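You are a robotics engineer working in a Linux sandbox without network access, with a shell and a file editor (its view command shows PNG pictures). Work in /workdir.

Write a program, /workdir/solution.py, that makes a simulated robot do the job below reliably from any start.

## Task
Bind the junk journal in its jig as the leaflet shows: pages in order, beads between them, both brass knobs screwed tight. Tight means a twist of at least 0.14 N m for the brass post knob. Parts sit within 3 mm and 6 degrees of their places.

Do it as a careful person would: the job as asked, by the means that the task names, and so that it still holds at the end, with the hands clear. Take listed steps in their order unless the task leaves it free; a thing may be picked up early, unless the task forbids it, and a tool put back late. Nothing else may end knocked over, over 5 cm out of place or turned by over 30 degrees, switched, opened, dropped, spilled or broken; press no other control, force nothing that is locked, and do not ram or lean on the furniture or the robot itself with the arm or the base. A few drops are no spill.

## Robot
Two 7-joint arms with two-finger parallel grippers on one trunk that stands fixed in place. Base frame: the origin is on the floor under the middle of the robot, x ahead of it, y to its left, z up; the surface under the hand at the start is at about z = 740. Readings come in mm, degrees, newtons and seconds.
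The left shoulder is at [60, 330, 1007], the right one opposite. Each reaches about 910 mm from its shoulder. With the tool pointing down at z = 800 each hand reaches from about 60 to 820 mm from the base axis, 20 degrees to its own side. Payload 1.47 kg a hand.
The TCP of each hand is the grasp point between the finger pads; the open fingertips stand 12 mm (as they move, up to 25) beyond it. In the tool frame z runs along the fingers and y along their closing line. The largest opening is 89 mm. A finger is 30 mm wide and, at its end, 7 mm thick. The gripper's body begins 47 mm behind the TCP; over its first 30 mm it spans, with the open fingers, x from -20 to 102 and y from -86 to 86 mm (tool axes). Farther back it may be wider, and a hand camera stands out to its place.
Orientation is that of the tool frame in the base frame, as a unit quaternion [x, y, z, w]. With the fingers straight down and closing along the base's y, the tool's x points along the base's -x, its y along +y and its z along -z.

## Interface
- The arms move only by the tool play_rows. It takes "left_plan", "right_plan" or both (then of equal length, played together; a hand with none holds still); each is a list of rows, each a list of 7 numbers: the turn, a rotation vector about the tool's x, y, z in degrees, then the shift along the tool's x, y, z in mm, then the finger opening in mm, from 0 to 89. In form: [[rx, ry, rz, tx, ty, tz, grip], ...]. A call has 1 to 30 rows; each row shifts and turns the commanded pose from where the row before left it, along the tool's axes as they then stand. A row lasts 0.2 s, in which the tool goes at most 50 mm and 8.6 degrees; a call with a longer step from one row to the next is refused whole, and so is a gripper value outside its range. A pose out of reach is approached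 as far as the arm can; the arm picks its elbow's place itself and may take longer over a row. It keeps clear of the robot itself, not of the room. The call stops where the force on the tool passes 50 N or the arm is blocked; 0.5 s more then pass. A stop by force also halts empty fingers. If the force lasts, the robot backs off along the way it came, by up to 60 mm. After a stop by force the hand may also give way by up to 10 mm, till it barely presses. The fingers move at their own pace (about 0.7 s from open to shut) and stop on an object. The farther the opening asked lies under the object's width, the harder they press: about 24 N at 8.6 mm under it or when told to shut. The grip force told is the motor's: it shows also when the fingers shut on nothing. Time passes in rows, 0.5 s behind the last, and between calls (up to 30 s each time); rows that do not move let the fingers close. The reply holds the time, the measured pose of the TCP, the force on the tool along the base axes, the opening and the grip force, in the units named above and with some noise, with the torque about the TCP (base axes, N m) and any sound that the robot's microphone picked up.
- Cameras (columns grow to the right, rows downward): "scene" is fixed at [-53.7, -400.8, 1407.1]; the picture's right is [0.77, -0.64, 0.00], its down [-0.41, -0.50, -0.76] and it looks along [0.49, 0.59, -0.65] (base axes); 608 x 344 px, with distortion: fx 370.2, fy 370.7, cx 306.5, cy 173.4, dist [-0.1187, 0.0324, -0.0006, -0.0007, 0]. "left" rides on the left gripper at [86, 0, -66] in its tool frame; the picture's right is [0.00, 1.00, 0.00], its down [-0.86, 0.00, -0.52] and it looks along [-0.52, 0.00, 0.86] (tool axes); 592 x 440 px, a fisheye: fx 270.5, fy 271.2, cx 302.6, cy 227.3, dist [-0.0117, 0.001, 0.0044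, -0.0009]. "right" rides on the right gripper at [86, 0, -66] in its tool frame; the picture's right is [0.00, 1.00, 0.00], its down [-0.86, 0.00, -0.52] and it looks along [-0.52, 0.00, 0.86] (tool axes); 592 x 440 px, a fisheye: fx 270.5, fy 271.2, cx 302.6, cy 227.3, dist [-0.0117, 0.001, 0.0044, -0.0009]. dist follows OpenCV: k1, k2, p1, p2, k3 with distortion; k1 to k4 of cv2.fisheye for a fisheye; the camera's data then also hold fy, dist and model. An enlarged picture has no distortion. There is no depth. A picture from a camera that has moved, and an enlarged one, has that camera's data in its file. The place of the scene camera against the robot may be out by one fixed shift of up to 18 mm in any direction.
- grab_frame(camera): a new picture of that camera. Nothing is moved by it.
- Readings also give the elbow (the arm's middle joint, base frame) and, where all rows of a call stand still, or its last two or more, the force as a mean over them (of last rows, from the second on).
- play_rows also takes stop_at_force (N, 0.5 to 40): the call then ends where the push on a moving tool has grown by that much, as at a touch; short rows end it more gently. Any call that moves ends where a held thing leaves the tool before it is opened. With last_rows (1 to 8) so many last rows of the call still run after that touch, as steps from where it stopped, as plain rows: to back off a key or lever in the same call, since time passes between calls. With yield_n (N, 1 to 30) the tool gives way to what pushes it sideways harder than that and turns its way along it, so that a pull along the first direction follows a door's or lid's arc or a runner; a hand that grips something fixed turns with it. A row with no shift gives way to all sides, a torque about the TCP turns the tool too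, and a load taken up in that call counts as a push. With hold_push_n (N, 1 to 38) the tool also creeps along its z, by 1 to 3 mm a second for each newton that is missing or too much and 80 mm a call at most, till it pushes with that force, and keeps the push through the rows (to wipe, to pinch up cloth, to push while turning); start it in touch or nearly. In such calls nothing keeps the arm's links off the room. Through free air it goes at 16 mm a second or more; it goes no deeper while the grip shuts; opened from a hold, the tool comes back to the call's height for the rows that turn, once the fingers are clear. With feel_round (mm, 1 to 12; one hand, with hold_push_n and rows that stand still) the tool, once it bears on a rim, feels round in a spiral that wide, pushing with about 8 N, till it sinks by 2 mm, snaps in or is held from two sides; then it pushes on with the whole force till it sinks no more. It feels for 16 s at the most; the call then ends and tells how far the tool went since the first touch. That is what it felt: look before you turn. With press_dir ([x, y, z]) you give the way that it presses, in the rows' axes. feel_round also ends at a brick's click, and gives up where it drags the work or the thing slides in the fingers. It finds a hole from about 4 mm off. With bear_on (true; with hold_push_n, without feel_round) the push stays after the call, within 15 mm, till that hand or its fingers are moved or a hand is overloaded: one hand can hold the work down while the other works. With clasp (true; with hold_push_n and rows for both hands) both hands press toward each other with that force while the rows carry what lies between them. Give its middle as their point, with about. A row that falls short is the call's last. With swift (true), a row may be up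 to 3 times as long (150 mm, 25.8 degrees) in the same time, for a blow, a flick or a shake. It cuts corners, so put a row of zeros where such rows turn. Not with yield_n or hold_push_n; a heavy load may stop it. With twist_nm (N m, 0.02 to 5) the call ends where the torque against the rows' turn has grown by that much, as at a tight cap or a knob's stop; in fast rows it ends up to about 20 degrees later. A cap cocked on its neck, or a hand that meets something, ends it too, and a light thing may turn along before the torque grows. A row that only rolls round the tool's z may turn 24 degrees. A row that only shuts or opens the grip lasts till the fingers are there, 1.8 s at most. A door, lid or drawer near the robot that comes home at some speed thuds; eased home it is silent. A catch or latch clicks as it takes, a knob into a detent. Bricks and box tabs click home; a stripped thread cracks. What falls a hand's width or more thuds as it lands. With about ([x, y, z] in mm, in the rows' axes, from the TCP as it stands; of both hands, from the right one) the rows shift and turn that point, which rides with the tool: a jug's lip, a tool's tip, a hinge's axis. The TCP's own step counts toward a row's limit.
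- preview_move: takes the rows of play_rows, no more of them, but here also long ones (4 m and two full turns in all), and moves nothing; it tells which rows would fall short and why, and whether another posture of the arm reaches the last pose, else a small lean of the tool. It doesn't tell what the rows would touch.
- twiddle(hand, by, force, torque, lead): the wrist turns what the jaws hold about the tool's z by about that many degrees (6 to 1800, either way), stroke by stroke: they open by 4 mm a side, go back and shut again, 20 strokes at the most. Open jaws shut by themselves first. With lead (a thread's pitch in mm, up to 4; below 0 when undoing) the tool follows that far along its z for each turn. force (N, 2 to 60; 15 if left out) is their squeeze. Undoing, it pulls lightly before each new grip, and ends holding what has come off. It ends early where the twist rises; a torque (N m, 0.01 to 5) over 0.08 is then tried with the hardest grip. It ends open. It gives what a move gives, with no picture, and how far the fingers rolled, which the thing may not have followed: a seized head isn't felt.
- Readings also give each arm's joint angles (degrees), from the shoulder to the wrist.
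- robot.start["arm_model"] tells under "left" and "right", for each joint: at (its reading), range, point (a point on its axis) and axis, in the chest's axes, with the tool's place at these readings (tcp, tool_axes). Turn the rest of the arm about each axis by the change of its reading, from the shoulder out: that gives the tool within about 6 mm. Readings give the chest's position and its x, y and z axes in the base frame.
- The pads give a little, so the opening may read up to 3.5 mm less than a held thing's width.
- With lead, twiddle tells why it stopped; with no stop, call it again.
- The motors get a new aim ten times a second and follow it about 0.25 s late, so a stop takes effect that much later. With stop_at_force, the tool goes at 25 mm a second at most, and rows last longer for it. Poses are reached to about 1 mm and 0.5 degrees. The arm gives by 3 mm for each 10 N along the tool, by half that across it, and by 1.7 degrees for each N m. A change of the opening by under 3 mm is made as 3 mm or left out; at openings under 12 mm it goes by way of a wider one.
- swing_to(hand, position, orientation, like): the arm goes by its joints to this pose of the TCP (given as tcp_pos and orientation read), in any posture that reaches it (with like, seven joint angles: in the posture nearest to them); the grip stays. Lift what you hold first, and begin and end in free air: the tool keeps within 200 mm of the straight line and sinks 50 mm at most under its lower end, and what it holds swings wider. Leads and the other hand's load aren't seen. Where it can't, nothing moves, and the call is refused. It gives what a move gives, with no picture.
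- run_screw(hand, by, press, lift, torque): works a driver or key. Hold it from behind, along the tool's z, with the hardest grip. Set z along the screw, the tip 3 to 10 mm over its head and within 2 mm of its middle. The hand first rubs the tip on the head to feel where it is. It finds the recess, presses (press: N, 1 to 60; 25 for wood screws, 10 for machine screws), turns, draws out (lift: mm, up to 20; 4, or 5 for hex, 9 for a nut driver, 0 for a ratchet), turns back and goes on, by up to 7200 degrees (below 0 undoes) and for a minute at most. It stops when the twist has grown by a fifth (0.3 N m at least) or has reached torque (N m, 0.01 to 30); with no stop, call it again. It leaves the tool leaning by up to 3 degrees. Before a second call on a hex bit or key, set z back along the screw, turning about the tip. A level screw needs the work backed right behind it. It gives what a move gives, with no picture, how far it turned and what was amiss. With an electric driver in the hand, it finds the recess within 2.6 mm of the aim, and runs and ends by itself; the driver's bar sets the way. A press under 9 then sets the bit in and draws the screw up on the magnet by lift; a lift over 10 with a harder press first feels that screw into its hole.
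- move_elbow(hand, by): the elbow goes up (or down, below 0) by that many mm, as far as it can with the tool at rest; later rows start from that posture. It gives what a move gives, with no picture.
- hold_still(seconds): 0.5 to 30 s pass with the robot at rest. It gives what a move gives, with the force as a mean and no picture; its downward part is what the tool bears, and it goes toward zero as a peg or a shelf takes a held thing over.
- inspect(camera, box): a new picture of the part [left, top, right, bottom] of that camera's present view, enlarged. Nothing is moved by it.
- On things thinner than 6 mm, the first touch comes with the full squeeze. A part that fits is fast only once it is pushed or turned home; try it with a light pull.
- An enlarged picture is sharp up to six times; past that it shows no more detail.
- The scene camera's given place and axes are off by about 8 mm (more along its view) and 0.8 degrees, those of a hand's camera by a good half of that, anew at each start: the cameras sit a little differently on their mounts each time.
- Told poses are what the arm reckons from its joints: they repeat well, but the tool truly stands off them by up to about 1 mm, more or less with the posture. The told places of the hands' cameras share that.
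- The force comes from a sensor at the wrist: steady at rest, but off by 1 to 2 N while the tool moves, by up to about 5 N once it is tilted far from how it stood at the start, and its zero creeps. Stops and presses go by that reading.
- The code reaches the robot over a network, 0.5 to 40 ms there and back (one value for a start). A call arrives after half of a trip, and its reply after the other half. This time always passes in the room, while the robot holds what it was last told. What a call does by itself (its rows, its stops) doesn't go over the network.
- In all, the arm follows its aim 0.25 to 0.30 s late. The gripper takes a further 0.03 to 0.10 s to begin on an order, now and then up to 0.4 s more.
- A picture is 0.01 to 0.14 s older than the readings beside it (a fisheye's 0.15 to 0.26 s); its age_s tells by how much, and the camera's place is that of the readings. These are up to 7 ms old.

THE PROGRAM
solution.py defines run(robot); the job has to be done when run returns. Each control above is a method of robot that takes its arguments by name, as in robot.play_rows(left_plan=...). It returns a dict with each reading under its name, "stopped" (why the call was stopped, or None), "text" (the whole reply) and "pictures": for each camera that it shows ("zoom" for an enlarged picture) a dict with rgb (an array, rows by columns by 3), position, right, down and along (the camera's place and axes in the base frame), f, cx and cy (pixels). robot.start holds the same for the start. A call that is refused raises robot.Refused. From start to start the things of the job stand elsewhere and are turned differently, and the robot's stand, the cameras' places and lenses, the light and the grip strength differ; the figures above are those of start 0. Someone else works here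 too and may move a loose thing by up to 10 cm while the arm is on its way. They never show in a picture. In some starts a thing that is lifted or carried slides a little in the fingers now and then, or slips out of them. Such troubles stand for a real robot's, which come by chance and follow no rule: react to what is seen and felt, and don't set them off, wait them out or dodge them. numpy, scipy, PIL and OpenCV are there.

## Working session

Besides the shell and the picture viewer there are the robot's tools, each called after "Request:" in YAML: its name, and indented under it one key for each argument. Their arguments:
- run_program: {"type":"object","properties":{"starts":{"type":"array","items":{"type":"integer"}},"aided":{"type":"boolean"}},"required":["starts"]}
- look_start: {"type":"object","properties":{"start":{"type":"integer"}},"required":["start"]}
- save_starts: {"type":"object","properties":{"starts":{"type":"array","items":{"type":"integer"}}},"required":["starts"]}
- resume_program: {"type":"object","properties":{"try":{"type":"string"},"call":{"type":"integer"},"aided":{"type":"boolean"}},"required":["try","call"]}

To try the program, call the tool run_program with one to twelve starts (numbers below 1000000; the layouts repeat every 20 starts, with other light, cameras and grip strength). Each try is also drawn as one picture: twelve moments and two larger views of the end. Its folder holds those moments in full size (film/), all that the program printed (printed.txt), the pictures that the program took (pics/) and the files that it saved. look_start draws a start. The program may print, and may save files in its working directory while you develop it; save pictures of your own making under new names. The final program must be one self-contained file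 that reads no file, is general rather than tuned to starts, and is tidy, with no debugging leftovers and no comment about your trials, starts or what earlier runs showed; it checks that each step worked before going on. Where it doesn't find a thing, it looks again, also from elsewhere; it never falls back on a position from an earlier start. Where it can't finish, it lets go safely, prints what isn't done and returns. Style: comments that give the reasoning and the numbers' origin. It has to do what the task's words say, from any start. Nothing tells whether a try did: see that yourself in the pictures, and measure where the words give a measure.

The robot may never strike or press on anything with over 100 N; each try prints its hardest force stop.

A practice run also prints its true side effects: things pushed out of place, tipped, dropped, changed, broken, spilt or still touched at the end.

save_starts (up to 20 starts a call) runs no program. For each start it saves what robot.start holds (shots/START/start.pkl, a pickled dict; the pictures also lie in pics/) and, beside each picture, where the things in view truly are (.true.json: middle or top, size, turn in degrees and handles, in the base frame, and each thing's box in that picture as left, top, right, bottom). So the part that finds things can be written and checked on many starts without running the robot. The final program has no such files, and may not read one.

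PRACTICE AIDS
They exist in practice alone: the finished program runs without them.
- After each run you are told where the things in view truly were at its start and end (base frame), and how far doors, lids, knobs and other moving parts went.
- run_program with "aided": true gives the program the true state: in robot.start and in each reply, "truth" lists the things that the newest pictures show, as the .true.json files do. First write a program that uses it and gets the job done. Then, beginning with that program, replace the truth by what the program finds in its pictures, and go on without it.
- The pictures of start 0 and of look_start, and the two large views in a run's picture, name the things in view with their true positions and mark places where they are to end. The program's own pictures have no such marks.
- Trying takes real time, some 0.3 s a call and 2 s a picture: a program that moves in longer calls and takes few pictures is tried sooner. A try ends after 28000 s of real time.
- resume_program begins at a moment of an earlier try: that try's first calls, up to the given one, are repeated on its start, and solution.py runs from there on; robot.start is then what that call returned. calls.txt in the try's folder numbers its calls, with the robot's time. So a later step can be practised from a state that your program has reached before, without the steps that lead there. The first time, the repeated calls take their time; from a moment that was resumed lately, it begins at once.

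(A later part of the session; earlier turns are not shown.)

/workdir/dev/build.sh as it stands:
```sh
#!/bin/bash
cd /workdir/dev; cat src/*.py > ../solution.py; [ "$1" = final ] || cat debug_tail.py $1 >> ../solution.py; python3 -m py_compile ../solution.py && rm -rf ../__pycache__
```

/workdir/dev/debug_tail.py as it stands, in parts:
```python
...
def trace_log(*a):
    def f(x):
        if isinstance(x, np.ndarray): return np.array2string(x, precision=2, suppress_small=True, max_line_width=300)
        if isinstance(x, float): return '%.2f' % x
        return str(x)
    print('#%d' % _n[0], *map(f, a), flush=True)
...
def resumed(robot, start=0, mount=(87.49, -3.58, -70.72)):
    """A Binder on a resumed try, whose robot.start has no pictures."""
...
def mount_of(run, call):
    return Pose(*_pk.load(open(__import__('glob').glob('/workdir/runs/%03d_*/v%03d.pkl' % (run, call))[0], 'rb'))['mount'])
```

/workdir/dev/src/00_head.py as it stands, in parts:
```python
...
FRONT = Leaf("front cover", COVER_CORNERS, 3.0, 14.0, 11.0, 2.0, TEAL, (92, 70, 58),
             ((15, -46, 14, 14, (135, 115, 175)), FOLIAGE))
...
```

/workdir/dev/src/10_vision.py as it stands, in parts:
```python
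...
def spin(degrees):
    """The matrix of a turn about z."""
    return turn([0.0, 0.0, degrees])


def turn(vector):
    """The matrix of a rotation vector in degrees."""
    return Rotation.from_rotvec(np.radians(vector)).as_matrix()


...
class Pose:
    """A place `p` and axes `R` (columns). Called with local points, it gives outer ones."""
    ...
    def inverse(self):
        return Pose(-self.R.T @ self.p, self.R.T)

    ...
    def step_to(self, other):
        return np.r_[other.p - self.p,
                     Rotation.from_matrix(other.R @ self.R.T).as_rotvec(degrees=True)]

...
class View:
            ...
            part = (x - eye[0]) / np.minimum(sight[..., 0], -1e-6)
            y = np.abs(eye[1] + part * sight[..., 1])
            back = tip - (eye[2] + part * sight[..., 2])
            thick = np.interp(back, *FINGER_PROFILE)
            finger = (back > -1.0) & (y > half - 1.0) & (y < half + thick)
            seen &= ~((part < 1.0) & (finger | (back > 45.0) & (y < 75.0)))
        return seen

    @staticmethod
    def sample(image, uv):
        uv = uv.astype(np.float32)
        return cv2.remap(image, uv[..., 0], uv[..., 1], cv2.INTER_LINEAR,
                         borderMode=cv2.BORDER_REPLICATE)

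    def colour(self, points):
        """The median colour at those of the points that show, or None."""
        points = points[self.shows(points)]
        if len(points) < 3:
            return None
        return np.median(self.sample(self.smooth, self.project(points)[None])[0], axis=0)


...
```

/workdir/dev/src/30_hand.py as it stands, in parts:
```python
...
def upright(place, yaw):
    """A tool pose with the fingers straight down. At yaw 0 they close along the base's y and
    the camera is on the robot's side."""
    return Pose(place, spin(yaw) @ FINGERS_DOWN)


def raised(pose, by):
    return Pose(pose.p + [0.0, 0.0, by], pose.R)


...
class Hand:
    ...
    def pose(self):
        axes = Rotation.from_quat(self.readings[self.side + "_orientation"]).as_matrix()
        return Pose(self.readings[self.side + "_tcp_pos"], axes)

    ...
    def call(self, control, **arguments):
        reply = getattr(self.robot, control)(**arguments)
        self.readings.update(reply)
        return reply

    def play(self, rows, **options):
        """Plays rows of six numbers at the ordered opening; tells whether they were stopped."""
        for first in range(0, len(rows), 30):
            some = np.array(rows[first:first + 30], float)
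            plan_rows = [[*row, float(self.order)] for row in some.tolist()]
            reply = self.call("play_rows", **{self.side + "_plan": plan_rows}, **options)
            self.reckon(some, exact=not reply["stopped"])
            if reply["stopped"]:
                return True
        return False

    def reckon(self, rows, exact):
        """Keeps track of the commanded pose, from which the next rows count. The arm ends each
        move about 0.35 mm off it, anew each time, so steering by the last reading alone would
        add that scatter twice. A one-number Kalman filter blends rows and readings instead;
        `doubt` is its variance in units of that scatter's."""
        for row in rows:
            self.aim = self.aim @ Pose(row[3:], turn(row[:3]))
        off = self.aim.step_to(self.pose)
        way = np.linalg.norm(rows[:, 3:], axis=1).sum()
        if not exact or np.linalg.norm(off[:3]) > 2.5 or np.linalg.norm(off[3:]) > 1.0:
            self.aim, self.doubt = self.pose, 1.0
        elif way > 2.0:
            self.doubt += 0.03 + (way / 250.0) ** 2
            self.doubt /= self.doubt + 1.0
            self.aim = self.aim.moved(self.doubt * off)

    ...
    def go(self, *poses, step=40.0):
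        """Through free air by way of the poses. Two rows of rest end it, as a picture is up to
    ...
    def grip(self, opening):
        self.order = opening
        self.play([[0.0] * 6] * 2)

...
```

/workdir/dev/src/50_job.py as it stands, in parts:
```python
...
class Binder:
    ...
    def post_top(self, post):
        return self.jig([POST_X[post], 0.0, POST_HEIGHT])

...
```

Request:
resume_program:
  try: "031_start0"
  call: 455

```text
start 0: the program ran to its end; ended at 859 s after 19 calls; force stops 0; side effects: none; picture: runs/032_start0/film.png
truly, at the start (base frame, mm): spacer bead middle [272.0, 62.0, 750.0], turned -90.0 degrees; spacer bead middle [275.0, 23.0, 750.0], turned 11.0 degrees; cream journal page middle [428.0, 418.0, 751.0], turned -90.0 degrees; spacer bead middle [271.0, -42.0, 750.0], turned -90.0 degrees; spacer bead middle [271.0, -94.0, 750.0], turned -90.0 degrees; pink journal page middle [301.0, 568.0, 751.0], turned -90.0 degrees; spacer bead middle [284.0, -161.0, 750.0], turned 76.0 degrees; spacer bead middle [324.0, 61.0, 750.0], turned -90.0 degrees; blue journal page middle [429.0, 568.0, 751.0], turned -90.0 degrees; spacer bead middle [340.0, 3.0, 750.0], turned 151.0 degrees; spacer bead middle [323.0, -43.0, 750.0], turned -90.0 degrees; brown journal page middle [300.0, 418.0, 751.0], turned -90.0 degrees; spacer bead middle [323.0, -95.0, 750.0], turned -90.0 degrees; spacer bead middle [322.0, -147.0, 750.0], turned -90.0 degrees; front cover middle [436.0, 6.0, 753.0], turned -90.0 degrees; brass post knob middle [406.0, -119.0, 752.0], turned 90.0 degrees
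truly, at the end (base frame, mm): cream journal page middle [426.0, 221.0, 772.0], turned -91.0 degrees; pink journal page middle [425.0, 221.0, 784.0], turned -91.0 degrees; blue journal page middle [426.0, 221.0, 795.0], turned -91.0 degrees; brown journal page middle [425.0, 221.0, 806.0], turned -92.0 degrees; front cover middle [424.0, 220.0, 818.0], turned -93.0 degrees; brass post knob middle [396.0, 273.0, 821.0], turned 77.0 degrees; brass post knob middle [466.0, -120.0, 752.0], turned 90.0 degrees; back cover middle [426.0, 220.0, 788.0], turned -91.0 degrees; binding jig middle [426.0, 220.0, 749.0], turned -90.0 degrees; journal page board middle [368.0, 493.0, 744.0], turned -90.0 degrees; journal leaflet middle [680.0, 176.0, 873.0], turned -78.0 degrees; journal bead board middle [376.0, -54.0, 744.0], turned -90.0 degrees; green t-shirt middle [576.0, -362.0, 772.0], its own corners (two of the hem, then the upper outer ends) [[581.0, -441.0, 741.0], [572.0, -369.0, 741.0], [674.0, -312.0, 741.0], [499.0, -417.0, 741.0]], the middle of its top edge [598.0, -278.0, 745.0], 20% lying open
#2 low [ 0.6   0.37 18.3 ] 116.40 [0.5, -0.3, 1.2] [0.05, 0.08, 0.0] 29.60 0.20 -53.30 823.10
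#3 grip [ 0.6   0.37 18.4 ] 116.40 [-0.4, -0.6, 1.2] [0.09, 0.01, -0.03] 21.60 24.10 -53.30 824.20
#4 turn [ 0.7   0.47 18.4 ] 114.50 [0.5, 0.2, 1.3] [0.01, 0.02, 0.07] 21.60 24.20 -55.10 825.40
#5 turn [ 0.6   0.37 18.4 ] 112.43 [0.3, 0.1, 0.8] [-0.05, 0.06, 0.07] 21.60 23.90 -57.10 826.60
#6 turn [ 0.7   0.37 18.4 ] 110.52 [0.5, -0.2, 0.5] [0.02, 0.08, 0.07] 21.60 24.00 -58.90 827.70
#7 turn [ 0.7   0.37 18.4 ] 108.55 [0.3, -0.4, 1.4] [0.06, 0.03, 0.08] 21.60 24.20 -60.90 828.90
#8 turn [ 0.7   0.37 18.4 ] 106.51 [0.2, -0.6, 1.3] [0.1, 0.05, 0.12] 21.60 24.00 -62.80 830.00
#9 turn [ 0.7   0.37 18.4 ] 104.70 [0.0, -0.5, 1.1] [0.08, 0.02, 0.12] 21.60 23.80 -64.60 831.20
#10 turn [ 0.7   0.37 18.3 ] 102.50 [0.0, -0.9, 1.3] [0.13, -0.01, 0.13] 21.60 24.00 -66.70 832.40
#11 turn [ 0.7   0.37 18.3 ] 100.71 [0.1, -0.7, 1.1] [0.1, 0.03, 0.14] 21.60 23.80 -68.40 833.50
#13 up [ 1.    0.27 57.8 ] 100.14 [0.4, -0.4, 0.8] [0.08, 0.06, -0.01] 30.40 0.10 -68.70 835.80
#14 tiny [ 1.    0.37 57.7 ] 100.14 [0.3, -0.3, 0.9] [0.06, 0.06, -0.01] 30.40 0.10 -68.70 842.40
#15 tiny [ 1.    0.37 57.7 ] 100.14 [0.5, -0.7, 1.1] [0.11, 0.08, -0.01] 30.40 0.10 -68.70 848.90
#16 tiny roll [ 0.5   0.07 57.4 ] 0.11 [0.3, -0.6, 0.8] [0.11, 0.06, -0.01] 30.40 0.10 -164.00 851.50
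#17 tiny roll [ 0.2   0.07 56.3 ] 100.55 [-0.1, -0.4, 0.8] [0.06, -0.01, -0.01] 30.40 0.10 -68.20 854.10
#18 tiny roll 8 [ 0.4   0.47 55.5 ] 20.28 [0.1, -0.3, 0.8] [0.06, 0.02, -0.01] 30.40 0.10 -144.80 856.60
#19 tiny roll 8 [ 0.7   0.67 54.3 ] 100.55 [-0.1, -1.0, 0.6] [0.15, 0.0, -0.01] 30.40 0.10 -68.60 859.20
```

```bash
cd /workdir/dev; cat > x_a.py <<'E'

def run(robot):
    b = resumed(robot); h = b.left; h.mount = mount_of(27, 396)
    b.jig = Pose([425.6, 272.12, 758], spin(-0.21)); b.level = 56.0; b.top_leaf = FRONT
    def state(tag):
        trace_log(tag, h.pose.p - b.post_top(0), h.pose.yaw, h.readings['left_force'], h.readings['left_wrist_torque'], h.opening, h.readings['left_grasp_force'], h.readings['left_joint angles'][6], h.readings['t'])
    h.order = 0.0
    for i in range(12):
        h.play([[0, 0, 3.0, 0, 0, 0]] + [[0] * 6] * 2); state('turn')
    h.grip(30.0)
    h.go(raised(h.aim, 60)); state('up')
    def raw(tag, rows):
        p = h.pose
        for k in range(3): h.call('play_rows', left_plan=[[*r, 30] for r in rows])
        h.aim = h.pose
        print(tag, (p.inverse() @ h.pose).p.round(2), p.step_to(h.pose)[3:].round(2))
    raw('0.04 beside z (3.6)', [[0, 0, 0, 0.04, 0, 2.0 * (-1) ** k] for k in range(30)])
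    raw('0.14 (12.6)', [[0, 0, 0, 0.14, 0, 0] for k in range(30)])
    raw('0.06 (5.4)', [[0, 0, 0, -0.06, 0, 0] for k in range(30)])
    raw('rot 0.04 (3.6)', [[0, 0, 0.04, 0, 0, 2.0 * (-1) ** k] for k in range(30)])
    raw('rot 0.14 (12.6)', [[0, 0, 0.14, 0, 0, 2.0 * (-1) ** k] for k in range(30)])
E
./build.sh x_a.py
```

```text
(no output)
```

Request:
resume_program:
  try: "032_start0"
  call: 466

```text
start 0: the program ran to its end; ended at 948 s after 29 calls; force stops 0; side effects: none; picture: runs/033_start0/film.png
truly, at the start (base frame, mm): spacer bead middle [272.0, 62.0, 750.0], turned -90.0 degrees; spacer bead middle [275.0, 23.0, 750.0], turned 11.0 degrees; cream journal page middle [428.0, 418.0, 751.0], turned -90.0 degrees; spacer bead middle [271.0, -42.0, 750.0], turned -90.0 degrees; spacer bead middle [271.0, -94.0, 750.0], turned -90.0 degrees; pink journal page middle [301.0, 568.0, 751.0], turned -90.0 degrees; spacer bead middle [284.0, -161.0, 750.0], turned 76.0 degrees; spacer bead middle [324.0, 61.0, 750.0], turned -90.0 degrees; blue journal page middle [429.0, 568.0, 751.0], turned -90.0 degrees; spacer bead middle [340.0, 3.0, 750.0], turned 151.0 degrees; spacer bead middle [323.0, -43.0, 750.0], turned -90.0 degrees; brown journal page middle [300.0, 418.0, 751.0], turned -90.0 degrees; spacer bead middle [323.0, -95.0, 750.0], turned -90.0 degrees; spacer bead middle [322.0, -147.0, 750.0], turned -90.0 degrees; front cover middle [436.0, 6.0, 753.0], turned -90.0 degrees; brass post knob middle [406.0, -119.0, 752.0], turned 90.0 degrees
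truly, at the end (base frame, mm): cream journal page middle [423.0, 219.0, 772.0], turned -94.0 degrees; pink journal page middle [423.0, 220.0, 784.0], turned -94.0 degrees; blue journal page middle [423.0, 219.0, 795.0], turned -94.0 degrees; brown journal page middle [422.0, 219.0, 806.0], turned -95.0 degrees; front cover middle [421.0, 219.0, 818.0], turned -96.0 degrees; brass post knob middle [396.0, 273.0, 821.0], turned 64.0 degrees; brass post knob middle [466.0, -120.0, 752.0], turned 90.0 degrees; back cover middle [423.0, 219.0, 788.0], turned -94.0 degrees; binding jig middle [423.0, 219.0, 749.0], turned -93.0 degrees; journal page board middle [368.0, 493.0, 744.0], turned -90.0 degrees; journal leaflet middle [680.0, 176.0, 873.0], turned -78.0 degrees; journal bead board middle [376.0, -54.0, 744.0], turned -90.0 degrees; green t-shirt middle [576.0, -362.0, 772.0], its own corners (two of the hem, then the upper outer ends) [[581.0, -441.0, 741.0], [572.0, -369.0, 741.0], [674.0, -312.0, 741.0], [499.0, -417.0, 741.0]], the middle of its top edge [598.0, -278.0, 745.0], 20% lying open
#1 turn [ 0.6   0.67 18.1 ] 97.54 [0.2, -0.4, 1.4] [0.05, 0.03, 0.14] 21.60 23.80 -71.40 834.70
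#2 turn [ 0.7   0.87 18.1 ] 94.78 [0.0, -0.6, 0.8] [0.07, -0.02, 0.19] 21.60 24.00 -74.20 835.80
#3 turn [ 0.7   0.87 18.1 ] 91.78 [0.6, -0.3, 1.2] [0.05, 0.1, 0.19] 21.60 24.50 -77.10 837.00
#4 turn [ 0.7   0.47 18.1 ] 88.54 [1.4, 1.0, 1.3] [0.06, -0.02, 0.14] 21.60 24.00 -80.10 838.10
#5 turn [ 0.7   0.47 18.1 ] 85.79 [0.8, 0.0, 0.9] [0.06, 0.05, 0.17] 21.60 23.70 -82.70 839.30
#6 turn [ 0.7   0.67 18.1 ] 82.78 [0.5, 0.5, 1.0] [0.0, 0.06, 0.19] 21.60 23.60 -85.70 840.50
#7 turn [ 0.8   0.67 18.1 ] 79.61 [0.3, -0.7, 0.7] [0.12, 0.05, 0.16] 21.60 24.30 -88.80 841.60
#8 turn [ 0.7   0.67 18.1 ] 76.60 [0.2, -0.7, 0.9] [0.09, 0.03, 0.17] 21.60 24.20 -91.70 842.80
#9 turn [ 0.8   0.67 18.1 ] 73.74 [0.0, 0.0, 1.5] [-0.02, 0.01, 0.17] 21.60 24.40 -94.40 843.90
#10 turn [ 0.8   0.87 18.1 ] 70.62 [0.1, 0.3, 0.7] [0.0, 0.01, 0.17] 21.60 23.50 -97.50 845.10
#11 turn [ 0.9   0.97 18.  ] 67.57 [0.5, -0.2, 0.7] [0.13, 0.04, 0.18] 22.00 23.60 -100.40 846.20
#12 turn [ 0.6   0.47 18.  ] 64.84 [1.6, 0.7, 1.2] [0.11, 0.0, 0.12] 22.00 23.80 -103.00 847.40
#14 up [-0.2   0.37 78.4 ] 64.27 [0.3, -0.6, 0.9] [0.1, 0.06, -0.01] 30.00 0.00 -103.20 849.90
0.04 beside z (3.6) [-0.84 -0.82 -0.01] [0. 0. 0.]
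0.14 (12.6) [9.39 0.36 0.11] [0. 0. 0.]
0.06 (5.4) [-8.23 -0.25  0.09] [0. 0. 0.]
rot 0.04 (3.6) [-0.67 -0.23 -0.2 ] [ 0.05 -0.09 -3.5 ]
rot 0.14 (12.6) [-0.07  0.5   0.  ] [ -0.02   0.02 -12.61]
```

```bash
cd /workdir/dev; python3 - <<'E'
p='src/30_hand.py'; s=open(p).read()
old=s[s.index("        for first in range(0, len(rows), 30):"):s.index("            reply = self.call(\"play_rows\"")]
new='''        for first in range(0, len(rows), 30):
            some = self.rounded(rows[first:first + 30])
            plan_rows = [[*row, float(self.order)] for row in some.tolist()]
'''
s=s.replace(old,new)
s=s.replace('''    def reckon(self, rows, exact):''','''    @staticmethod
    def rounded(rows):
        """The robot rounds each shift to 0.1 mm, so each row takes over the remainder."""
        rows, rest = np.array(rows, float), np.zeros(3)
        for row in rows:
            wanted = row[3:] + rest
            row[3:] = np.round(wanted, 1)
            rest = (wanted - row[3:]) @ turn(row[:3])
        return rows

    def reckon(self, rows, exact):''')
open(p,'w').write(s)
E
cat > x_a.py <<'E'

def run(robot):
    b = resumed(robot); h = b.left; h.mount = mount_of(27, 396)
    b.jig = Pose([425.6, 272.12, 758], spin(-0.21)); b.level = 56.0; b.top_leaf = FRONT
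    def state(tag):
        trace_log(tag, h.pose.p - b.post_top(0), h.pose.yaw, h.readings['left_force'], h.readings['left_wrist_torque'], h.opening, h.readings['left_grasp_force'], h.readings['left_joint angles'][6], h.readings['t'])
    h.order = 30.0; h.grip(30.0)
    h.go(raised(h.aim, -4.5)); state('low')
    r = h.call('twiddle', hand='left', by=120, lead=0.8, force=60, torque=0.25)
    print(r['text'][r['text'].index('chest axes'):], r['stopped'], [k for k in r if 'left' not in k and 'right' not in k]); state('tw')
E
./build.sh x_a.py
```

```text
(no output)
```

Request:
resume_program:
  try: "031_start0"
  call: 455

```text
start 0: the program ran to its end; ended at 842 s after 3 calls; force stops 0; side effects: none; picture: runs/034_start0/film.png
truly, at the start (base frame, mm): spacer bead middle [272.0, 62.0, 750.0], turned -90.0 degrees; spacer bead middle [275.0, 23.0, 750.0], turned 11.0 degrees; cream journal page middle [428.0, 418.0, 751.0], turned -90.0 degrees; spacer bead middle [271.0, -42.0, 750.0], turned -90.0 degrees; spacer bead middle [271.0, -94.0, 750.0], turned -90.0 degrees; pink journal page middle [301.0, 568.0, 751.0], turned -90.0 degrees; spacer bead middle [284.0, -161.0, 750.0], turned 76.0 degrees; spacer bead middle [324.0, 61.0, 750.0], turned -90.0 degrees; blue journal page middle [429.0, 568.0, 751.0], turned -90.0 degrees; spacer bead middle [340.0, 3.0, 750.0], turned 151.0 degrees; spacer bead middle [323.0, -43.0, 750.0], turned -90.0 degrees; brown journal page middle [300.0, 418.0, 751.0], turned -90.0 degrees; spacer bead middle [323.0, -95.0, 750.0], turned -90.0 degrees; spacer bead middle [322.0, -147.0, 750.0], turned -90.0 degrees; front cover middle [436.0, 6.0, 753.0], turned -90.0 degrees; brass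 post knob middle [406.0, -119.0, 752.0], turned 90.0 degrees
truly, at the end (base frame, mm): cream journal page middle [418.0, 217.0, 772.0], turned -98.0 degrees; pink journal page middle [418.0, 217.0, 784.0], turned -98.0 degrees; blue journal page middle [418.0, 217.0, 795.0], turned -99.0 degrees; brown journal page middle [418.0, 217.0, 806.0], turned -99.0 degrees; front cover middle [416.0, 217.0, 818.0], turned -100.0 degrees; brass post knob middle [396.0, 273.0, 821.0], turned 59.0 degrees; brass post knob middle [466.0, -120.0, 752.0], turned 90.0 degrees; back cover middle [418.0, 217.0, 788.0], turned -98.0 degrees; binding jig middle [418.0, 217.0, 749.0], turned -98.0 degrees; journal page board middle [368.0, 493.0, 744.0], turned -90.0 degrees; journal leaflet middle [680.0, 176.0, 873.0], turned -78.0 degrees; journal bead board middle [376.0, -54.0, 744.0], turned -90.0 degrees; green t-shirt middle [576.0, -362.0, 772.0], its own corners (two of the hem, then the upper outer ends) [[581.0, -441.0, 741.0], [572.0, -369.0, 741.0], [674.0, -312.0, 741.0], [499.0, -417.0, 741.0]], the middle of its top edge [598.0, -278.0, 745.0], 20% lying open
#2 low [ 0.4   0.47 18.6 ] 116.40 [0.3, -0.2, 1.2] [0.04, 0.05, 0.0] 29.60 0.20 -53.30 823.10
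chest axes: [[1.0, 0.0, 0.0], [0.0, 1.0, 0.0], [0.0, 0.0, 1.0]]
fingers rolled: 120.0
strokes: 3 None ['stopped', 'text', 't', 'chest position', 'chest axes', 'fingers rolled', 'strokes', 'pictures']
#3 tw [ 0.9   0.27 18.3 ] 32.05 [0.4, -0.2, 0.6] [0.04, 0.06, -0.01] 32.40 0.10 -134.80 841.80
```

```bash
cd /workdir/dev; cat > x_a.py <<'E'

def run(robot):
    b = resumed(robot); h = b.left; h.mount = mount_of(27, 396)
    b.jig = Pose([425.6, 272.12, 758], spin(-0.21)); b.level = 56.0; b.top_leaf = FRONT
    def state(tag):
        trace_log(tag, h.pose.p - b.post_top(0), h.pose.yaw, h.readings['left_force'], h.readings['left_wrist_torque'], h.opening, h.readings['left_grasp_force'], h.readings['t'])
    h.order = 0.0
    for i in range(10):
        h.play([[0, 0, 3.0, 0, 0, 0]] + [[0] * 6] * 2, hold_push_n=4.0); state('turn')
    for i in range(3):
        h.play([[0, 0, 4.0, 0, 0, 0]] * 4, hold_push_n=4.0); state('fast')
E
./build.sh x_a.py
```

```text
(no output)
```

Request:
resume_program:
  try: "032_start0"
  call: 466

```text
start 0: the program ran to its end; ended at 849 s after 13 calls; force stops 0; side effects: jj front is still touched; jj nut0 is still touched; picture: runs/035_start0/film.png
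truly, at the start (base frame, mm): spacer bead middle [272.0, 62.0, 750.0], turned -90.0 degrees; spacer bead middle [275.0, 23.0, 750.0], turned 11.0 degrees; cream journal page middle [428.0, 418.0, 751.0], turned -90.0 degrees; spacer bead middle [271.0, -42.0, 750.0], turned -90.0 degrees; spacer bead middle [271.0, -94.0, 750.0], turned -90.0 degrees; pink journal page middle [301.0, 568.0, 751.0], turned -90.0 degrees; spacer bead middle [284.0, -161.0, 750.0], turned 76.0 degrees; spacer bead middle [324.0, 61.0, 750.0], turned -90.0 degrees; blue journal page middle [429.0, 568.0, 751.0], turned -90.0 degrees; spacer bead middle [340.0, 3.0, 750.0], turned 151.0 degrees; spacer bead middle [323.0, -43.0, 750.0], turned -90.0 degrees; brown journal page middle [300.0, 418.0, 751.0], turned -90.0 degrees; spacer bead middle [323.0, -95.0, 750.0], turned -90.0 degrees; spacer bead middle [322.0, -147.0, 750.0], turned -90.0 degrees; front cover middle [436.0, 6.0, 753.0], turned -90.0 degrees; brass post knob middle [406.0, -119.0, 752.0], turned 90.0 degrees
truly, at the end (base frame, mm): cream journal page middle [426.0, 221.0, 772.0], turned -91.0 degrees; pink journal page middle [426.0, 221.0, 783.0], turned -91.0 degrees; blue journal page middle [426.0, 221.0, 794.0], turned -91.0 degrees; brown journal page middle [425.0, 221.0, 805.0], turned -92.0 degrees; front cover middle [424.0, 220.0, 818.0], turned -92.0 degrees; brass post knob middle [396.0, 273.0, 821.0], turned 38.0 degrees; brass post knob middle [466.0, -120.0, 752.0], turned 90.0 degrees; back cover middle [426.0, 220.0, 788.0], turned -91.0 degrees; binding jig middle [426.0, 220.0, 749.0], turned -90.0 degrees; journal page board middle [368.0, 493.0, 744.0], turned -90.0 degrees; journal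 leaflet middle [680.0, 176.0, 873.0], turned -78.0 degrees; journal bead board middle [376.0, -54.0, 744.0], turned -90.0 degrees; green t-shirt middle [576.0, -362.0, 772.0], its own corners (two of the hem, then the upper outer ends) [[581.0, -441.0, 741.0], [572.0, -369.0, 741.0], [674.0, -312.0, 741.0], [499.0, -417.0, 741.0]], the middle of its top edge [598.0, -278.0, 745.0], 20% lying open
#1 turn [ 0.6   0.57 18.1 ] 97.70 [-1.0, -0.5, 3.9] [0.04, 0.06, 0.15] 21.60 23.80 834.70
#2 turn [ 0.6   0.57 18.1 ] 94.62 [-1.3, -0.7, 3.3] [0.06, 0.01, 0.2] 21.60 24.00 835.80
#3 turn [ 0.7   0.47 18.1 ] 91.94 [-0.4, -0.2, 3.9] [0.05, 0.13, 0.2] 21.60 23.90 837.00
#4 turn [ 0.7   0.17 18.1 ] 88.54 [-1.0, -0.3, 4.1] [0.05, 0.03, 0.18] 21.60 23.90 838.10
#5 turn [ 0.6   0.07 18.  ] 85.79 [-0.7, -0.4, 3.4] [0.06, 0.07, 0.18] 21.60 23.70 839.30
#6 turn [ 0.6   0.37 17.9 ] 82.71 [-1.3, -0.2, 6.1] [0.0, 0.1, 0.17] 21.60 23.60 840.50
#7 turn [ 0.6   0.47 17.8 ] 79.77 [-0.4, -0.6, 3.8] [0.09, 0.06, 0.18] 21.60 24.30 841.60
#8 turn [ 0.6   0.57 17.7 ] 76.76 [-0.4, -0.3, 3.7] [0.08, 0.05, 0.2] 21.60 24.30 842.80
#9 turn [ 0.6   0.37 17.6 ] 73.74 [-0.5, 0.1, 4.4] [0.05, 0.05, 0.18] 21.60 23.90 843.90
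#10 turn [ 0.5   0.27 17.6 ] 70.78 [-0.7, 0.0, 3.5] [0.01, 0.01, 0.18] 22.00 23.90 845.10
#11 fast [ 0.4   0.07 17.2 ] 54.67 [-0.3, -0.4, 4.0] [0.09, 0.07, 0.09] 21.60 24.40 846.40
#12 fast [ 0.4   0.27 17.  ] 38.17 [-0.6, -0.3, 3.5] [0.09, 0.03, 0.04] 21.60 24.10 847.80
#13 fast [ 0.4   0.37 17.  ] 22.15 [-0.4, -0.5, 4.4] [0.12, 0.05, 0.03] 21.60 24.00 849.20
```

```bash
cd /workdir/dev; cat > x_a.py <<'E'

def run(robot):
    b = resumed(robot); h = b.left; h.mount = mount_of(27, 396)
    b.jig = Pose([425.6, 272.12, 758], spin(-0.21)); b.level = 56.0; b.top_leaf = FRONT
    def state(tag):
        trace_log(tag, h.pose.p - b.post_top(0), h.pose.yaw, h.readings['left_force'], h.readings['left_wrist_torque'], h.opening, h.readings['left_grasp_force'], h.readings['t'])
    def truth():
        r = robot.grab_frame(camera='scene')
        T = r['truth']
        T = T if isinstance(T, list) else T.get('things', T)
        print('   ', [{k: v for k, v in t.items() if k not in ('box', 'size')} for t in T if any(w in str(t) for w in ('knob', 'jig', 'front'))])
    h.order = 30.0; h.grip(30.0)
    low = upright(b.post_top(0) + [0.3, 0.3, 19.3], 200)
    truth()
    for T in (0.12, 0.16, 0.2, 0.24, 0.28, 0.32, 0.36):
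        h.go(low); h.grip(0.0)
        s = h.play([[0, 0, 2.0, 0, 0, 0]] * 30, hold_push_n=4.0, twist_nm=T); state('%.2f %s' % (T, s))
        h.grip(30.0); truth()
E
./build.sh x_a.py
```

```text
(no output)
```

Request:
resume_program:
  try: "031_start0"
  call: 455
  aided: true

```text
start 0: the program ran to its end; ended at 886 s after 37 calls; force stops 0; side effects: jj front is still touched; picture: runs/036_start0/film.png
truly, at the start (base frame, mm): spacer bead middle [272.0, 62.0, 750.0], turned -90.0 degrees; spacer bead middle [275.0, 23.0, 750.0], turned 11.0 degrees; cream journal page middle [428.0, 418.0, 751.0], turned -90.0 degrees; spacer bead middle [271.0, -42.0, 750.0], turned -90.0 degrees; spacer bead middle [271.0, -94.0, 750.0], turned -90.0 degrees; pink journal page middle [301.0, 568.0, 751.0], turned -90.0 degrees; spacer bead middle [284.0, -161.0, 750.0], turned 76.0 degrees; spacer bead middle [324.0, 61.0, 750.0], turned -90.0 degrees; blue journal page middle [429.0, 568.0, 751.0], turned -90.0 degrees; spacer bead middle [340.0, 3.0, 750.0], turned 151.0 degrees; spacer bead middle [323.0, -43.0, 750.0], turned -90.0 degrees; brown journal page middle [300.0, 418.0, 751.0], turned -90.0 degrees; spacer bead middle [323.0, -95.0, 750.0], turned -90.0 degrees; spacer bead middle [322.0, -147.0, 750.0], turned -90.0 degrees; front cover middle [436.0, 6.0, 753.0], turned -90.0 degrees; brass post knob middle [406.0, -119.0, 752.0], turned 90.0 degrees
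truly, at the end (base frame, mm): cream journal page middle [425.0, 221.0, 772.0], turned -91.0 degrees; pink journal page middle [425.0, 221.0, 783.0], turned -91.0 degrees; blue journal page middle [425.0, 221.0, 794.0], turned -91.0 degrees; brown journal page middle [424.0, 220.0, 806.0], turned -92.0 degrees; front cover middle [423.0, 220.0, 818.0], turned -93.0 degrees; brass post knob middle [396.0, 273.0, 821.0], turned -14.0 degrees; brass post knob middle [466.0, -120.0, 752.0], turned 90.0 degrees; back cover middle [425.0, 220.0, 788.0], turned -91.0 degrees; binding jig middle [425.0, 220.0, 749.0], turned -91.0 degrees; journal page board middle [368.0, 493.0, 744.0], turned -90.0 degrees; journal leaflet middle [680.0, 176.0, 873.0], turned -78.0 degrees; journal bead board middle [376.0, -54.0, 744.0], turned -90.0 degrees; green t-shirt middle [576.0, -362.0, 772.0], its own corners (two of the hem, then the upper outer ends) [[581.0, -441.0, 741.0], [572.0, -369.0, 741.0], [674.0, -312.0, 741.0], [499.0, -417.0, 741.0]], the middle of its top edge [598.0, -278.0, 745.0], 20% lying open
': [746.0, 759.0]}, {'name': 'binding jig', 'centre': [426.0, 220.0, 749.0], 'yaw': -90.0, 'tilt': 0, 'foot_top_z': [740.0, 758.0]}]
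#16 STOP stopped in row 10 (left hand): the torque grew by the amount asked; the commanded pose is now the measured one
#16 0.24 True [ 0.9   0.17 18.8 ] -177.59 [0.8, -0.6, 1.4] [0.12, 0.03, -0.07] 21.60 23.80 847.80
    [{'name': 'front cover', 'centre': [423.0, 220.0, 818.0], 'yaw': -93.0, 'tilt': 0, 'foot_top_z': [811.0, 825.0]}, {'name': 'brass post knob', 'centre': [396.0, 272.0, 821.0], 'yaw': 70.0, 'tilt': 0, 'foot_top_z': [814.0, 827.0]}, {'name': 'brass post knob', 'centre': [466.0, -120.0, 752.0], 'yaw': 90.0, 'tilt': 0, 'foot_top_z': [746.0, 759.0]}, {'name': 'binding jig', 'centre': [425.0, 220.0, 749.0], 'yaw': -91.0, 'tilt': 0, 'foot_top_z': [740.0, 758.0]}]
#20 0.28 False [ 0.5   0.17 17.2 ] 140.12 [1.3, -1.0, 1.4] [0.07, 0.05, 0.05] 21.60 24.10 861.10
    [{'name': 'front cover', 'centre': [423.0, 220.0, 818.0], 'yaw': -93.0, 'tilt': 0, 'foot_top_z': [811.0, 825.0]}, {'name': 'brass post knob', 'centre': [396.0, 273.0, 821.0], 'yaw': 66.0, 'tilt': 0, 'foot_top_z': [814.0, 827.0]}, {'name': 'brass post knob', 'centre': [466.0, -120.0, 752.0], 'yaw': 90.0, 'tilt': 0, 'foot_top_z': [746.0, 759.0]}, {'name': 'binding jig', 'centre': [425.0, 220.0, 749.0], 'yaw': -91.0, 'tilt': 0, 'foot_top_z': [740.0, 758.0]}]
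#24 0.32 False [ 0.3   0.37 17.  ] 140.12 [-1.1, -0.6, 4.5] [0.07, -0.01, 0.04] 22.00 24.20 872.50
    [{'name': 'front cover', 'centre': [423.0, 220.0, 818.0], 'yaw': -93.0, 'tilt': 0, 'foot_top_z': [811.0, 825.0]}, {'name': 'brass post knob', 'centre': [396.0, 273.0, 821.0], 'yaw': 7.0, 'tilt': 0, 'foot_top_z': [814.0, 827.0]}, {'name': 'brass post knob', 'centre': [466.0, -120.0, 752.0], 'yaw': 90.0, 'tilt': 0, 'foot_top_z': [746.0, 759.0]}, {'name': 'binding jig', 'centre': [425.0, 220.0, 749.0], 'yaw': -91.0, 'tilt': 0, 'foot_top_z': [740.0, 758.0]}]
#28 0.36 False [ 0.4   0.57 16.9 ] 140.23 [0.1, -0.5, 4.2] [0.03, 0.07, 0.06] 21.60 24.20 885.20
    [{'name': 'front cover', 'centre': [423.0, 220.0, 818.0], 'yaw': -93.0, 'tilt': 0, 'foot_top_z': [811.0, 825.0]}, {'name': 'brass post knob', 'centre': [396.0, 273.0, 821.0], 'yaw': -14.0, 'tilt': 0, 'foot_top_z': [814.0, 827.0]}, {'name': 'brass post knob', 'centre': [466.0, -120.0, 752.0], 'yaw': 90.0, 'tilt': 0, 'foot_top_z': [746.0, 759.0]}, {'name': 'binding jig', 'centre': [425.0, 220.0, 749.0], 'yaw': -91.0, 'tilt': 0, 'foot_top_z': [740.0, 758.0]}]
```

```bash
cd /workdir; cat runs/036_start0/printed.txt | cut -c1-600
```

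```text
    [{'name': 'front cover', 'centre': [424.0, 221.0, 818.0], 'yaw': -91.0, 'tilt': 0, 'foot_top_z': [811.0, 825.0]}, {'name': 'brass post knob', 'centre': [396.0, 273.0, 821.0], 'yaw': 92.0, 'tilt': 0, 'foot_top_z': [814.0, 827.0]}, {'name': 'brass post knob', 'centre': [466.0, -120.0, 752.0], 'yaw': 90.0, 'tilt': 0, 'foot_top_z': [746.0, 759.0]}, {'name': 'binding jig', 'centre': [426.0, 220.0, 749.0], 'yaw': -90.0, 'tilt': 0, 'foot_top_z': [740.0, 758.0]}]
#4 STOP stopped in row 4 (left hand): the torque grew by the amount asked; the commanded pose is now the measured one
#4 0.12 True [ 0.6  -0.03 19.5 ] -165.75 [0.3, -0.6, 1.3] [0.08, 0.04, -0.11] 21.60 24.20 828.00
    [{'name': 'front cover', 'centre': [424.0, 221.0, 818.0], 'yaw': -92.0, 'tilt': 0, 'foot_top_z': [811.0, 825.0]}, {'name': 'brass post knob', 'centre': [396.0, 272.0, 821.0], 'yaw': 86.0, 'tilt': 0, 'foot_top_z': [814.0, 827.0]}, {'name': 'brass post knob', 'centre': [466.0, -120.0, 752.0], 'yaw': 90.0, 'tilt': 0, 'foot_top_z': [746.0, 759.0]}, {'name': 'binding jig', 'centre': [426.0, 220.0, 749.0], 'yaw': -90.0, 'tilt': 0, 'foot_top_z': [740.0, 758.0]}]
#8 STOP stopped in row 4 (left hand): the torque grew by the amount asked; the commanded pose is now the measured one
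#8 0.16 True [ 0.6  -0.13 19.5 ] -165.52 [0.3, -0.5, 1.4] [0.03, 0.07, -0.05] 21.60 23.20 833.30
    [{'name': 'front cover', 'centre': [424.0, 220.0, 818.0], 'yaw': -92.0, 'tilt': 0, 'foot_top_z': [811.0, 825.0]}, {'name': 'brass post knob', 'centre': [396.0, 272.0, 821.0], 'yaw': 81.0, 'tilt': 0, 'foot_top_z': [814.0, 827.0]}, {'name': 'brass post knob', 'centre': [466.0, -120.0, 752.0], 'yaw': 90.0, 'tilt': 0, 'foot_top_z': [746.0, 759.0]}, {'name': 'binding jig', 'centre': [426.0, 220.0, 749.0], 'yaw': -90.0, 'tilt': 0, 'foot_top_z': [740.0, 758.0]}]
#12 STOP stopped in row 7 (left hand): the torque grew by the amount asked; the commanded pose is now the measured one
#12 0.20 True [ 0.6   0.67 19.3 ] -170.24 [0.8, -0.5, 1.2] [0.05, 0.03, -0.16] 21.60 23.80 839.90
    [{'name': 'front cover', 'centre': [424.0, 221.0, 818.0], 'yaw': -92.0, 'tilt': 0, 'foot_top_z': [811.0, 825.0]}, {'name': 'brass post knob', 'centre': [396.0, 273.0, 821.0], 'yaw': 75.0, 'tilt': 0, 'foot_top_z': [814.0, 827.0]}, {'name': 'brass post knob', 'centre': [466.0, -120.0, 752.0], 'yaw': 90.0, 'tilt': 0, 'foot_top_z': [746.0, 759.0]}, {'name': 'binding jig', 'centre': [426.0, 220.0, 749.0], 'yaw': -90.0, 'tilt': 0, 'foot_top_z': [740.0, 758.0]}]
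#16 STOP stopped in row 10 (left hand): the torque grew by the amount asked; the commanded pose is now the measured one
#16 0.24 True [ 0.9   0.17 18.8 ] -177.59 [0.8, -0.6, 1.4] [0.12, 0.03, -0.07] 21.60 23.80 847.80
    [{'name': 'front cover', 'centre': [423.0, 220.0, 818.0], 'yaw': -93.0, 'tilt': 0, 'foot_top_z': [811.0, 825.0]}, {'name': 'brass post knob', 'centre': [396.0, 272.0, 821.0], 'yaw': 70.0, 'tilt': 0, 'foot_top_z': [814.0, 827.0]}, {'name': 'brass post knob', 'centre': [466.0, -120.0, 752.0], 'yaw': 90.0, 'tilt': 0, 'foot_top_z': [746.0, 759.0]}, {'name': 'binding jig', 'centre': [425.0, 220.0, 749.0], 'yaw': -91.0, 'tilt': 0, 'foot_top_z': [740.0, 758.0]}]
#20 0.28 False [ 0.5   0.17 17.2 ] 140.12 [1.3, -1.0, 1.4] [0.07, 0.05, 0.05] 21.60 24.10 861.10
    [{'name': 'front cover', 'centre': [423.0, 220.0, 818.0], 'yaw': -93.0, 'tilt': 0, 'foot_top_z': [811.0, 825.0]}, {'name': 'brass post knob', 'centre': [396.0, 273.0, 821.0], 'yaw': 66.0, 'tilt': 0, 'foot_top_z': [814.0, 827.0]}, {'name': 'brass post knob', 'centre': [466.0, -120.0, 752.0], 'yaw': 90.0, 'tilt': 0, 'foot_top_z': [746.0, 759.0]}, {'name': 'binding jig', 'centre': [425.0, 220.0, 749.0], 'yaw': -91.0, 'tilt': 0, 'foot_top_z': [740.0, 758.0]}]
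#24 0.32 False [ 0.3   0.37 17.  ] 140.12 [-1.1, -0.6, 4.5] [0.07, -0.01, 0.04] 22.00 24.20 872.50
    [{'name': 'front cover', 'centre': [423.0, 220.0, 818.0], 'yaw': -93.0, 'tilt': 0, 'foot_top_z': [811.0, 825.0]}, {'name': 'brass post knob', 'centre': [396.0, 273.0, 821.0], 'yaw': 7.0, 'tilt': 0, 'foot_top_z': [814.0, 827.0]}, {'name': 'brass post knob', 'centre': [466.0, -120.0, 752.0], 'yaw': 90.0, 'tilt': 0, 'foot_top_z': [746.0, 759.0]}, {'name': 'binding jig', 'centre': [425.0, 220.0, 749.0], 'yaw': -91.0, 'tilt': 0, 'foot_top_z': [740.0, 758.0]}]
#28 0.36 False [ 0.4   0.57 16.9 ] 140.23 [0.1, -0.5, 4.2] [0.03, 0.07, 0.06] 21.60 24.20 885.20
    [{'name': 'front cover', 'centre': [423.0, 220.0, 818.0], 'yaw': -93.0, 'tilt': 0, 'foot_top_z': [811.0, 825.0]}, {'name': 'brass post knob', 'centre': [396.0, 273.0, 821.0], 'yaw': -14.0, 'tilt': 0, 'foot_top_z': [814.0, 827.0]}, {'name': 'brass post knob', 'centre': [466.0, -120.0, 752.0], 'yaw': 90.0, 'tilt': 0, 'foot_top_z': [746.0, 759.0]}, {'name': 'binding jig', 'centre': [425.0, 220.0, 749.0], 'yaw': -91.0, 'tilt': 0, 'foot_top_z': [740.0, 758.0]}]
```

```bash
cd /workdir/dev; tail -42 ../runs/036_start0/calls.txt | head -50 | tr '\n' ';'; cat > x_a.py <<'E'

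def run(robot):
    b = resumed(robot); h = b.left; h.mount = mount_of(27, 396)
    b.jig = Pose([425.6, 272.12, 758], spin(-0.21)); b.level = 56.0; b.top_leaf = FRONT
    def state(tag):
        trace_log(tag, h.pose.p - b.post_top(0), h.pose.yaw, h.readings['left_force'], h.readings['left_wrist_torque'], h.opening, h.readings['left_grasp_force'], h.readings['text'][h.readings['text'].index('chest axes') + 60:])
    def truth():
        r = robot.grab_frame(camera='scene')
        T = r['truth']
        T = T if isinstance(T, list) else T.get('things', T)
        print('   ', [(t['name'][-5:], t['centre'], t['yaw']) for t in T if any(w in str(t) for w in ('knob', 'jig', 'front'))])
    h.order = 30.0; h.grip(30.0)
    low = upright(b.post_top(0) + [0.3, 0.3, 19.3], 200)
    truth()
    for T in (0.08, 0.12, 0.16, 0.2, 0.24, 0.28):
        h.go(low); h.grip(0.0)
        s = h.play([[0, 0, 2.0, 0, 0, 0]] * 15, hold_push_n=3.0, twist_nm=T); state('%.2f %s' % (T, s))
        h.grip(30.0); truth()
E
./build.sh x_a.py
```

```text
451 812.8 s play_rows;452 814.3 s hold_still;453 814.3 s inspect;454 815.5 s play_rows;455 820.8 s play_rows;456 821.9 s play_rows;457 821.9 s grab_frame;458 825.1 s play_rows;459 826.3 s play_rows;460 828.0 s play_rows;461 829.2 s play_rows;462 829.2 s grab_frame;463 830.4 s play_rows;464 831.5 s play_rows;465 833.3 s play_rows;466 834.5 s play_rows;467 834.5 s grab_frame;468 835.7 s play_rows;469 836.8 s play_rows;470 839.9 s play_rows;471 841.0 s play_rows;472 841.0 s grab_frame;473 842.4 s play_rows;474 843.6 s play_rows;475 847.8 s play_rows;476 849.0 s play_rows;477 849.0 s grab_frame;478 850.5 s play_rows;479 851.7 s play_rows;480 861.1 s play_rows;481 862.2 s play_rows;482 862.2 s grab_frame;483 864.8 s play_rows;484 866.0 s play_rows;485 872.5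 s play_rows;486 873.7 s play_rows;487 873.7 s grab_frame;488 876.3 s play_rows;489 877.4 s play_rows;490 885.2 s play_rows;491 886.4 s play_rows;492 886.4 s grab_frame;
```

Request:
resume_program:
  try: "036_start0"
  call: 492
  aided: true

```text
start 0: the program ran to its end; ended at 928 s after 32 calls; force stops 0; side effects: none; picture: runs/037_start0/film.png
truly, at the start (base frame, mm): spacer bead middle [272.0, 62.0, 750.0], turned -90.0 degrees; spacer bead middle [275.0, 23.0, 750.0], turned 11.0 degrees; cream journal page middle [428.0, 418.0, 751.0], turned -90.0 degrees; spacer bead middle [271.0, -42.0, 750.0], turned -90.0 degrees; spacer bead middle [271.0, -94.0, 750.0], turned -90.0 degrees; pink journal page middle [301.0, 568.0, 751.0], turned -90.0 degrees; spacer bead middle [284.0, -161.0, 750.0], turned 76.0 degrees; spacer bead middle [324.0, 61.0, 750.0], turned -90.0 degrees; blue journal page middle [429.0, 568.0, 751.0], turned -90.0 degrees; spacer bead middle [340.0, 3.0, 750.0], turned 151.0 degrees; spacer bead middle [323.0, -43.0, 750.0], turned -90.0 degrees; brown journal page middle [300.0, 418.0, 751.0], turned -90.0 degrees; spacer bead middle [323.0, -95.0, 750.0], turned -90.0 degrees; spacer bead middle [322.0, -147.0, 750.0], turned -90.0 degrees; front cover middle [436.0, 6.0, 753.0], turned -90.0 degrees; brass post knob middle [406.0, -119.0, 752.0], turned 90.0 degrees
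truly, at the end (base frame, mm): cream journal page middle [424.0, 220.0, 772.0], turned -92.0 degrees; pink journal page middle [424.0, 221.0, 784.0], turned -92.0 degrees; blue journal page middle [424.0, 220.0, 795.0], turned -92.0 degrees; brown journal page middle [424.0, 220.0, 806.0], turned -93.0 degrees; front cover middle [422.0, 220.0, 818.0], turned -93.0 degrees; brass post knob middle [396.0, 273.0, 821.0], turned -14.0 degrees; brass post knob middle [466.0, -120.0, 752.0], turned 90.0 degrees; back cover middle [424.0, 220.0, 788.0], turned -92.0 degrees; binding jig middle [424.0, 220.0, 749.0], turned -91.0 degrees; journal page board middle [368.0, 493.0, 744.0], turned -90.0 degrees; journal leaflet middle [680.0, 176.0, 873.0], turned -78.0 degrees; journal bead board middle [376.0, -54.0, 744.0], turned -90.0 degrees; green t-shirt middle [576.0, -362.0, 772.0], its own corners (two of the hem, then the upper outer ends) [[581.0, -441.0, 741.0], [572.0, -369.0, 741.0], [674.0, -312.0, 741.0], [499.0, -417.0, 741.0]], the middle of its top edge [598.0, -278.0, 745.0], 20% lying open
 row 3 (left hand): the torque grew by the amount asked; the commanded pose is now the measured one
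    [('cover', [423.0, 220.0, 818.0], -92.0), (' knob', [396.0, 272.0, 821.0], -13.0), (' knob', [466.0, -120.0, 752.0], 90.0), ('g jig', [425.0, 220.0, 749.0], -91.0)]
#8 STOP stopped in row 4 (left hand): the torque grew by the amount asked; the commanded pose is now the measured one
#8 0.12 True [ 1.2   0.37 19.5 ] -166.90 [0.2, -0.1, 1.3] [0.03, -0.01, -0.1] 21.60 24.20 0]]
stopped in row 4 (left hand): the torque grew by the amount asked; the commanded pose is now the measured one
    [('cover', [423.0, 220.0, 818.0], -92.0), (' knob', [396.0, 272.0, 821.0], -13.0), (' knob', [466.0, -120.0, 752.0], 90.0), ('g jig', [425.0, 220.0, 749.0], -91.0)]
#12 STOP stopped in row 5 (left hand): the torque grew by the amount asked; the commanded pose is now the measured one
#12 0.16 True [ 0.3   0.47 19.4 ] -168.41 [0.1, -0.4, 1.5] [0.08, 0.0, -0.09] 21.60 23.80 0]]
stopped in row 5 (left hand): the torque grew by the amount asked; the commanded pose is now the measured one
    [('cover', [423.0, 221.0, 818.0], -92.0), (' knob', [395.0, 273.0, 821.0], -13.0), (' knob', [466.0, -120.0, 752.0], 90.0), ('g jig', [425.0, 220.0, 749.0], -91.0)]
#16 STOP stopped in row 6 (left hand): the torque grew by the amount asked; the commanded pose is now the measured one
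#16 0.20 True [ 1.    0.37 19.1 ] -169.67 [0.7, 0.3, 1.3] [-0.04, 0.02, -0.04] 21.60 24.60 0]]
stopped in row 6 (left hand): the torque grew by the amount asked; the commanded pose is now the measured one
    [('cover', [423.0, 220.0, 818.0], -93.0), (' knob', [396.0, 273.0, 821.0], -13.0), (' knob', [466.0, -120.0, 752.0], 90.0), ('g jig', [425.0, 220.0, 749.0], -91.0)]
#20 STOP stopped in row 6 (left hand): the torque grew by the amount asked; the commanded pose is now the measured one
#20 0.24 True [ 0.6   0.57 18.9 ] -170.48 [0.4, -1.0, 1.4] [0.14, 0.05, -0.11] 21.60 23.40 0]]
stopped in row 6 (left hand): the torque grew by the amount asked; the commanded pose is now the measured one
    [('cover', [423.0, 220.0, 818.0], -93.0), (' knob', [396.0, 273.0, 821.0], -13.0), (' knob', [466.0, -120.0, 752.0], 90.0), ('g jig', [425.0, 220.0, 749.0], -91.0)]
#24 0.28 False [ 1.2   0.37 18.2 ] 170.82 [0.1, -0.4, 4.0] [0.03, 0.06, 0.2] 22.00 23.90 0]]
    [('cover', [422.0, 220.0, 818.0], -93.0), (' knob', [396.0, 273.0, 821.0], -14.0), (' knob', [466.0, -120.0, 752.0], 90.0), ('g jig', [424.0, 220.0, 749.0], -91.0)]
```

```bash
cd /workdir; cat runs/037_start0/printed.txt | grep -v STOP | cut -c1-300
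```

```text
    [('cover', [423.0, 220.0, 818.0], -93.0), (' knob', [396.0, 273.0, 821.0], -14.0), (' knob', [466.0, -120.0, 752.0], 90.0), ('g jig', [425.0, 220.0, 749.0], -91.0)]
#4 0.08 True [-0.   -0.43 18.8 ] -161.47 [-0.6, -1.0, 1.1] [0.03, 0.05, -0.19] 21.60 23.70 0]]
stopped in row 3 (left hand): the torque grew by the amount asked; the commanded pose is now the measured one
    [('cover', [423.0, 220.0, 818.0], -92.0), (' knob', [396.0, 272.0, 821.0], -13.0), (' knob', [466.0, -120.0, 752.0], 90.0), ('g jig', [425.0, 220.0, 749.0], -91.0)]
#8 0.12 True [ 1.2   0.37 19.5 ] -166.90 [0.2, -0.1, 1.3] [0.03, -0.01, -0.1] 21.60 24.20 0]]
stopped in row 4 (left hand): the torque grew by the amount asked; the commanded pose is now the measured one
    [('cover', [423.0, 220.0, 818.0], -92.0), (' knob', [396.0, 272.0, 821.0], -13.0), (' knob', [466.0, -120.0, 752.0], 90.0), ('g jig', [425.0, 220.0, 749.0], -91.0)]
#12 0.16 True [ 0.3   0.47 19.4 ] -168.41 [0.1, -0.4, 1.5] [0.08, 0.0, -0.09] 21.60 23.80 0]]
stopped in row 5 (left hand): the torque grew by the amount asked; the commanded pose is now the measured one
    [('cover', [423.0, 221.0, 818.0], -92.0), (' knob', [395.0, 273.0, 821.0], -13.0), (' knob', [466.0, -120.0, 752.0], 90.0), ('g jig', [425.0, 220.0, 749.0], -91.0)]
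#16 0.20 True [ 1.    0.37 19.1 ] -169.67 [0.7, 0.3, 1.3] [-0.04, 0.02, -0.04] 21.60 24.60 0]]
stopped in row 6 (left hand): the torque grew by the amount asked; the commanded pose is now the measured one
    [('cover', [423.0, 220.0, 818.0], -93.0), (' knob', [396.0, 273.0, 821.0], -13.0), (' knob', [466.0, -120.0, 752.0], 90.0), ('g jig', [425.0, 220.0, 749.0], -91.0)]
#20 0.24 True [ 0.6   0.57 18.9 ] -170.48 [0.4, -1.0, 1.4] [0.14, 0.05, -0.11] 21.60 23.40 0]]
stopped in row 6 (left hand): the torque grew by the amount asked; the commanded pose is now the measured one
    [('cover', [423.0, 220.0, 818.0], -93.0), (' knob', [396.0, 273.0, 821.0], -13.0), (' knob', [466.0, -120.0, 752.0], 90.0), ('g jig', [425.0, 220.0, 749.0], -91.0)]
#24 0.28 False [ 1.2   0.37 18.2 ] 170.82 [0.1, -0.4, 4.0] [0.03, 0.06, 0.2] 22.00 23.90 0]]
    [('cover', [422.0, 220.0, 818.0], -93.0), (' knob', [396.0, 273.0, 821.0], -14.0), (' knob', [466.0, -120.0, 752.0], 90.0), ('g jig', [424.0, 220.0, 749.0], -91.0)]
```

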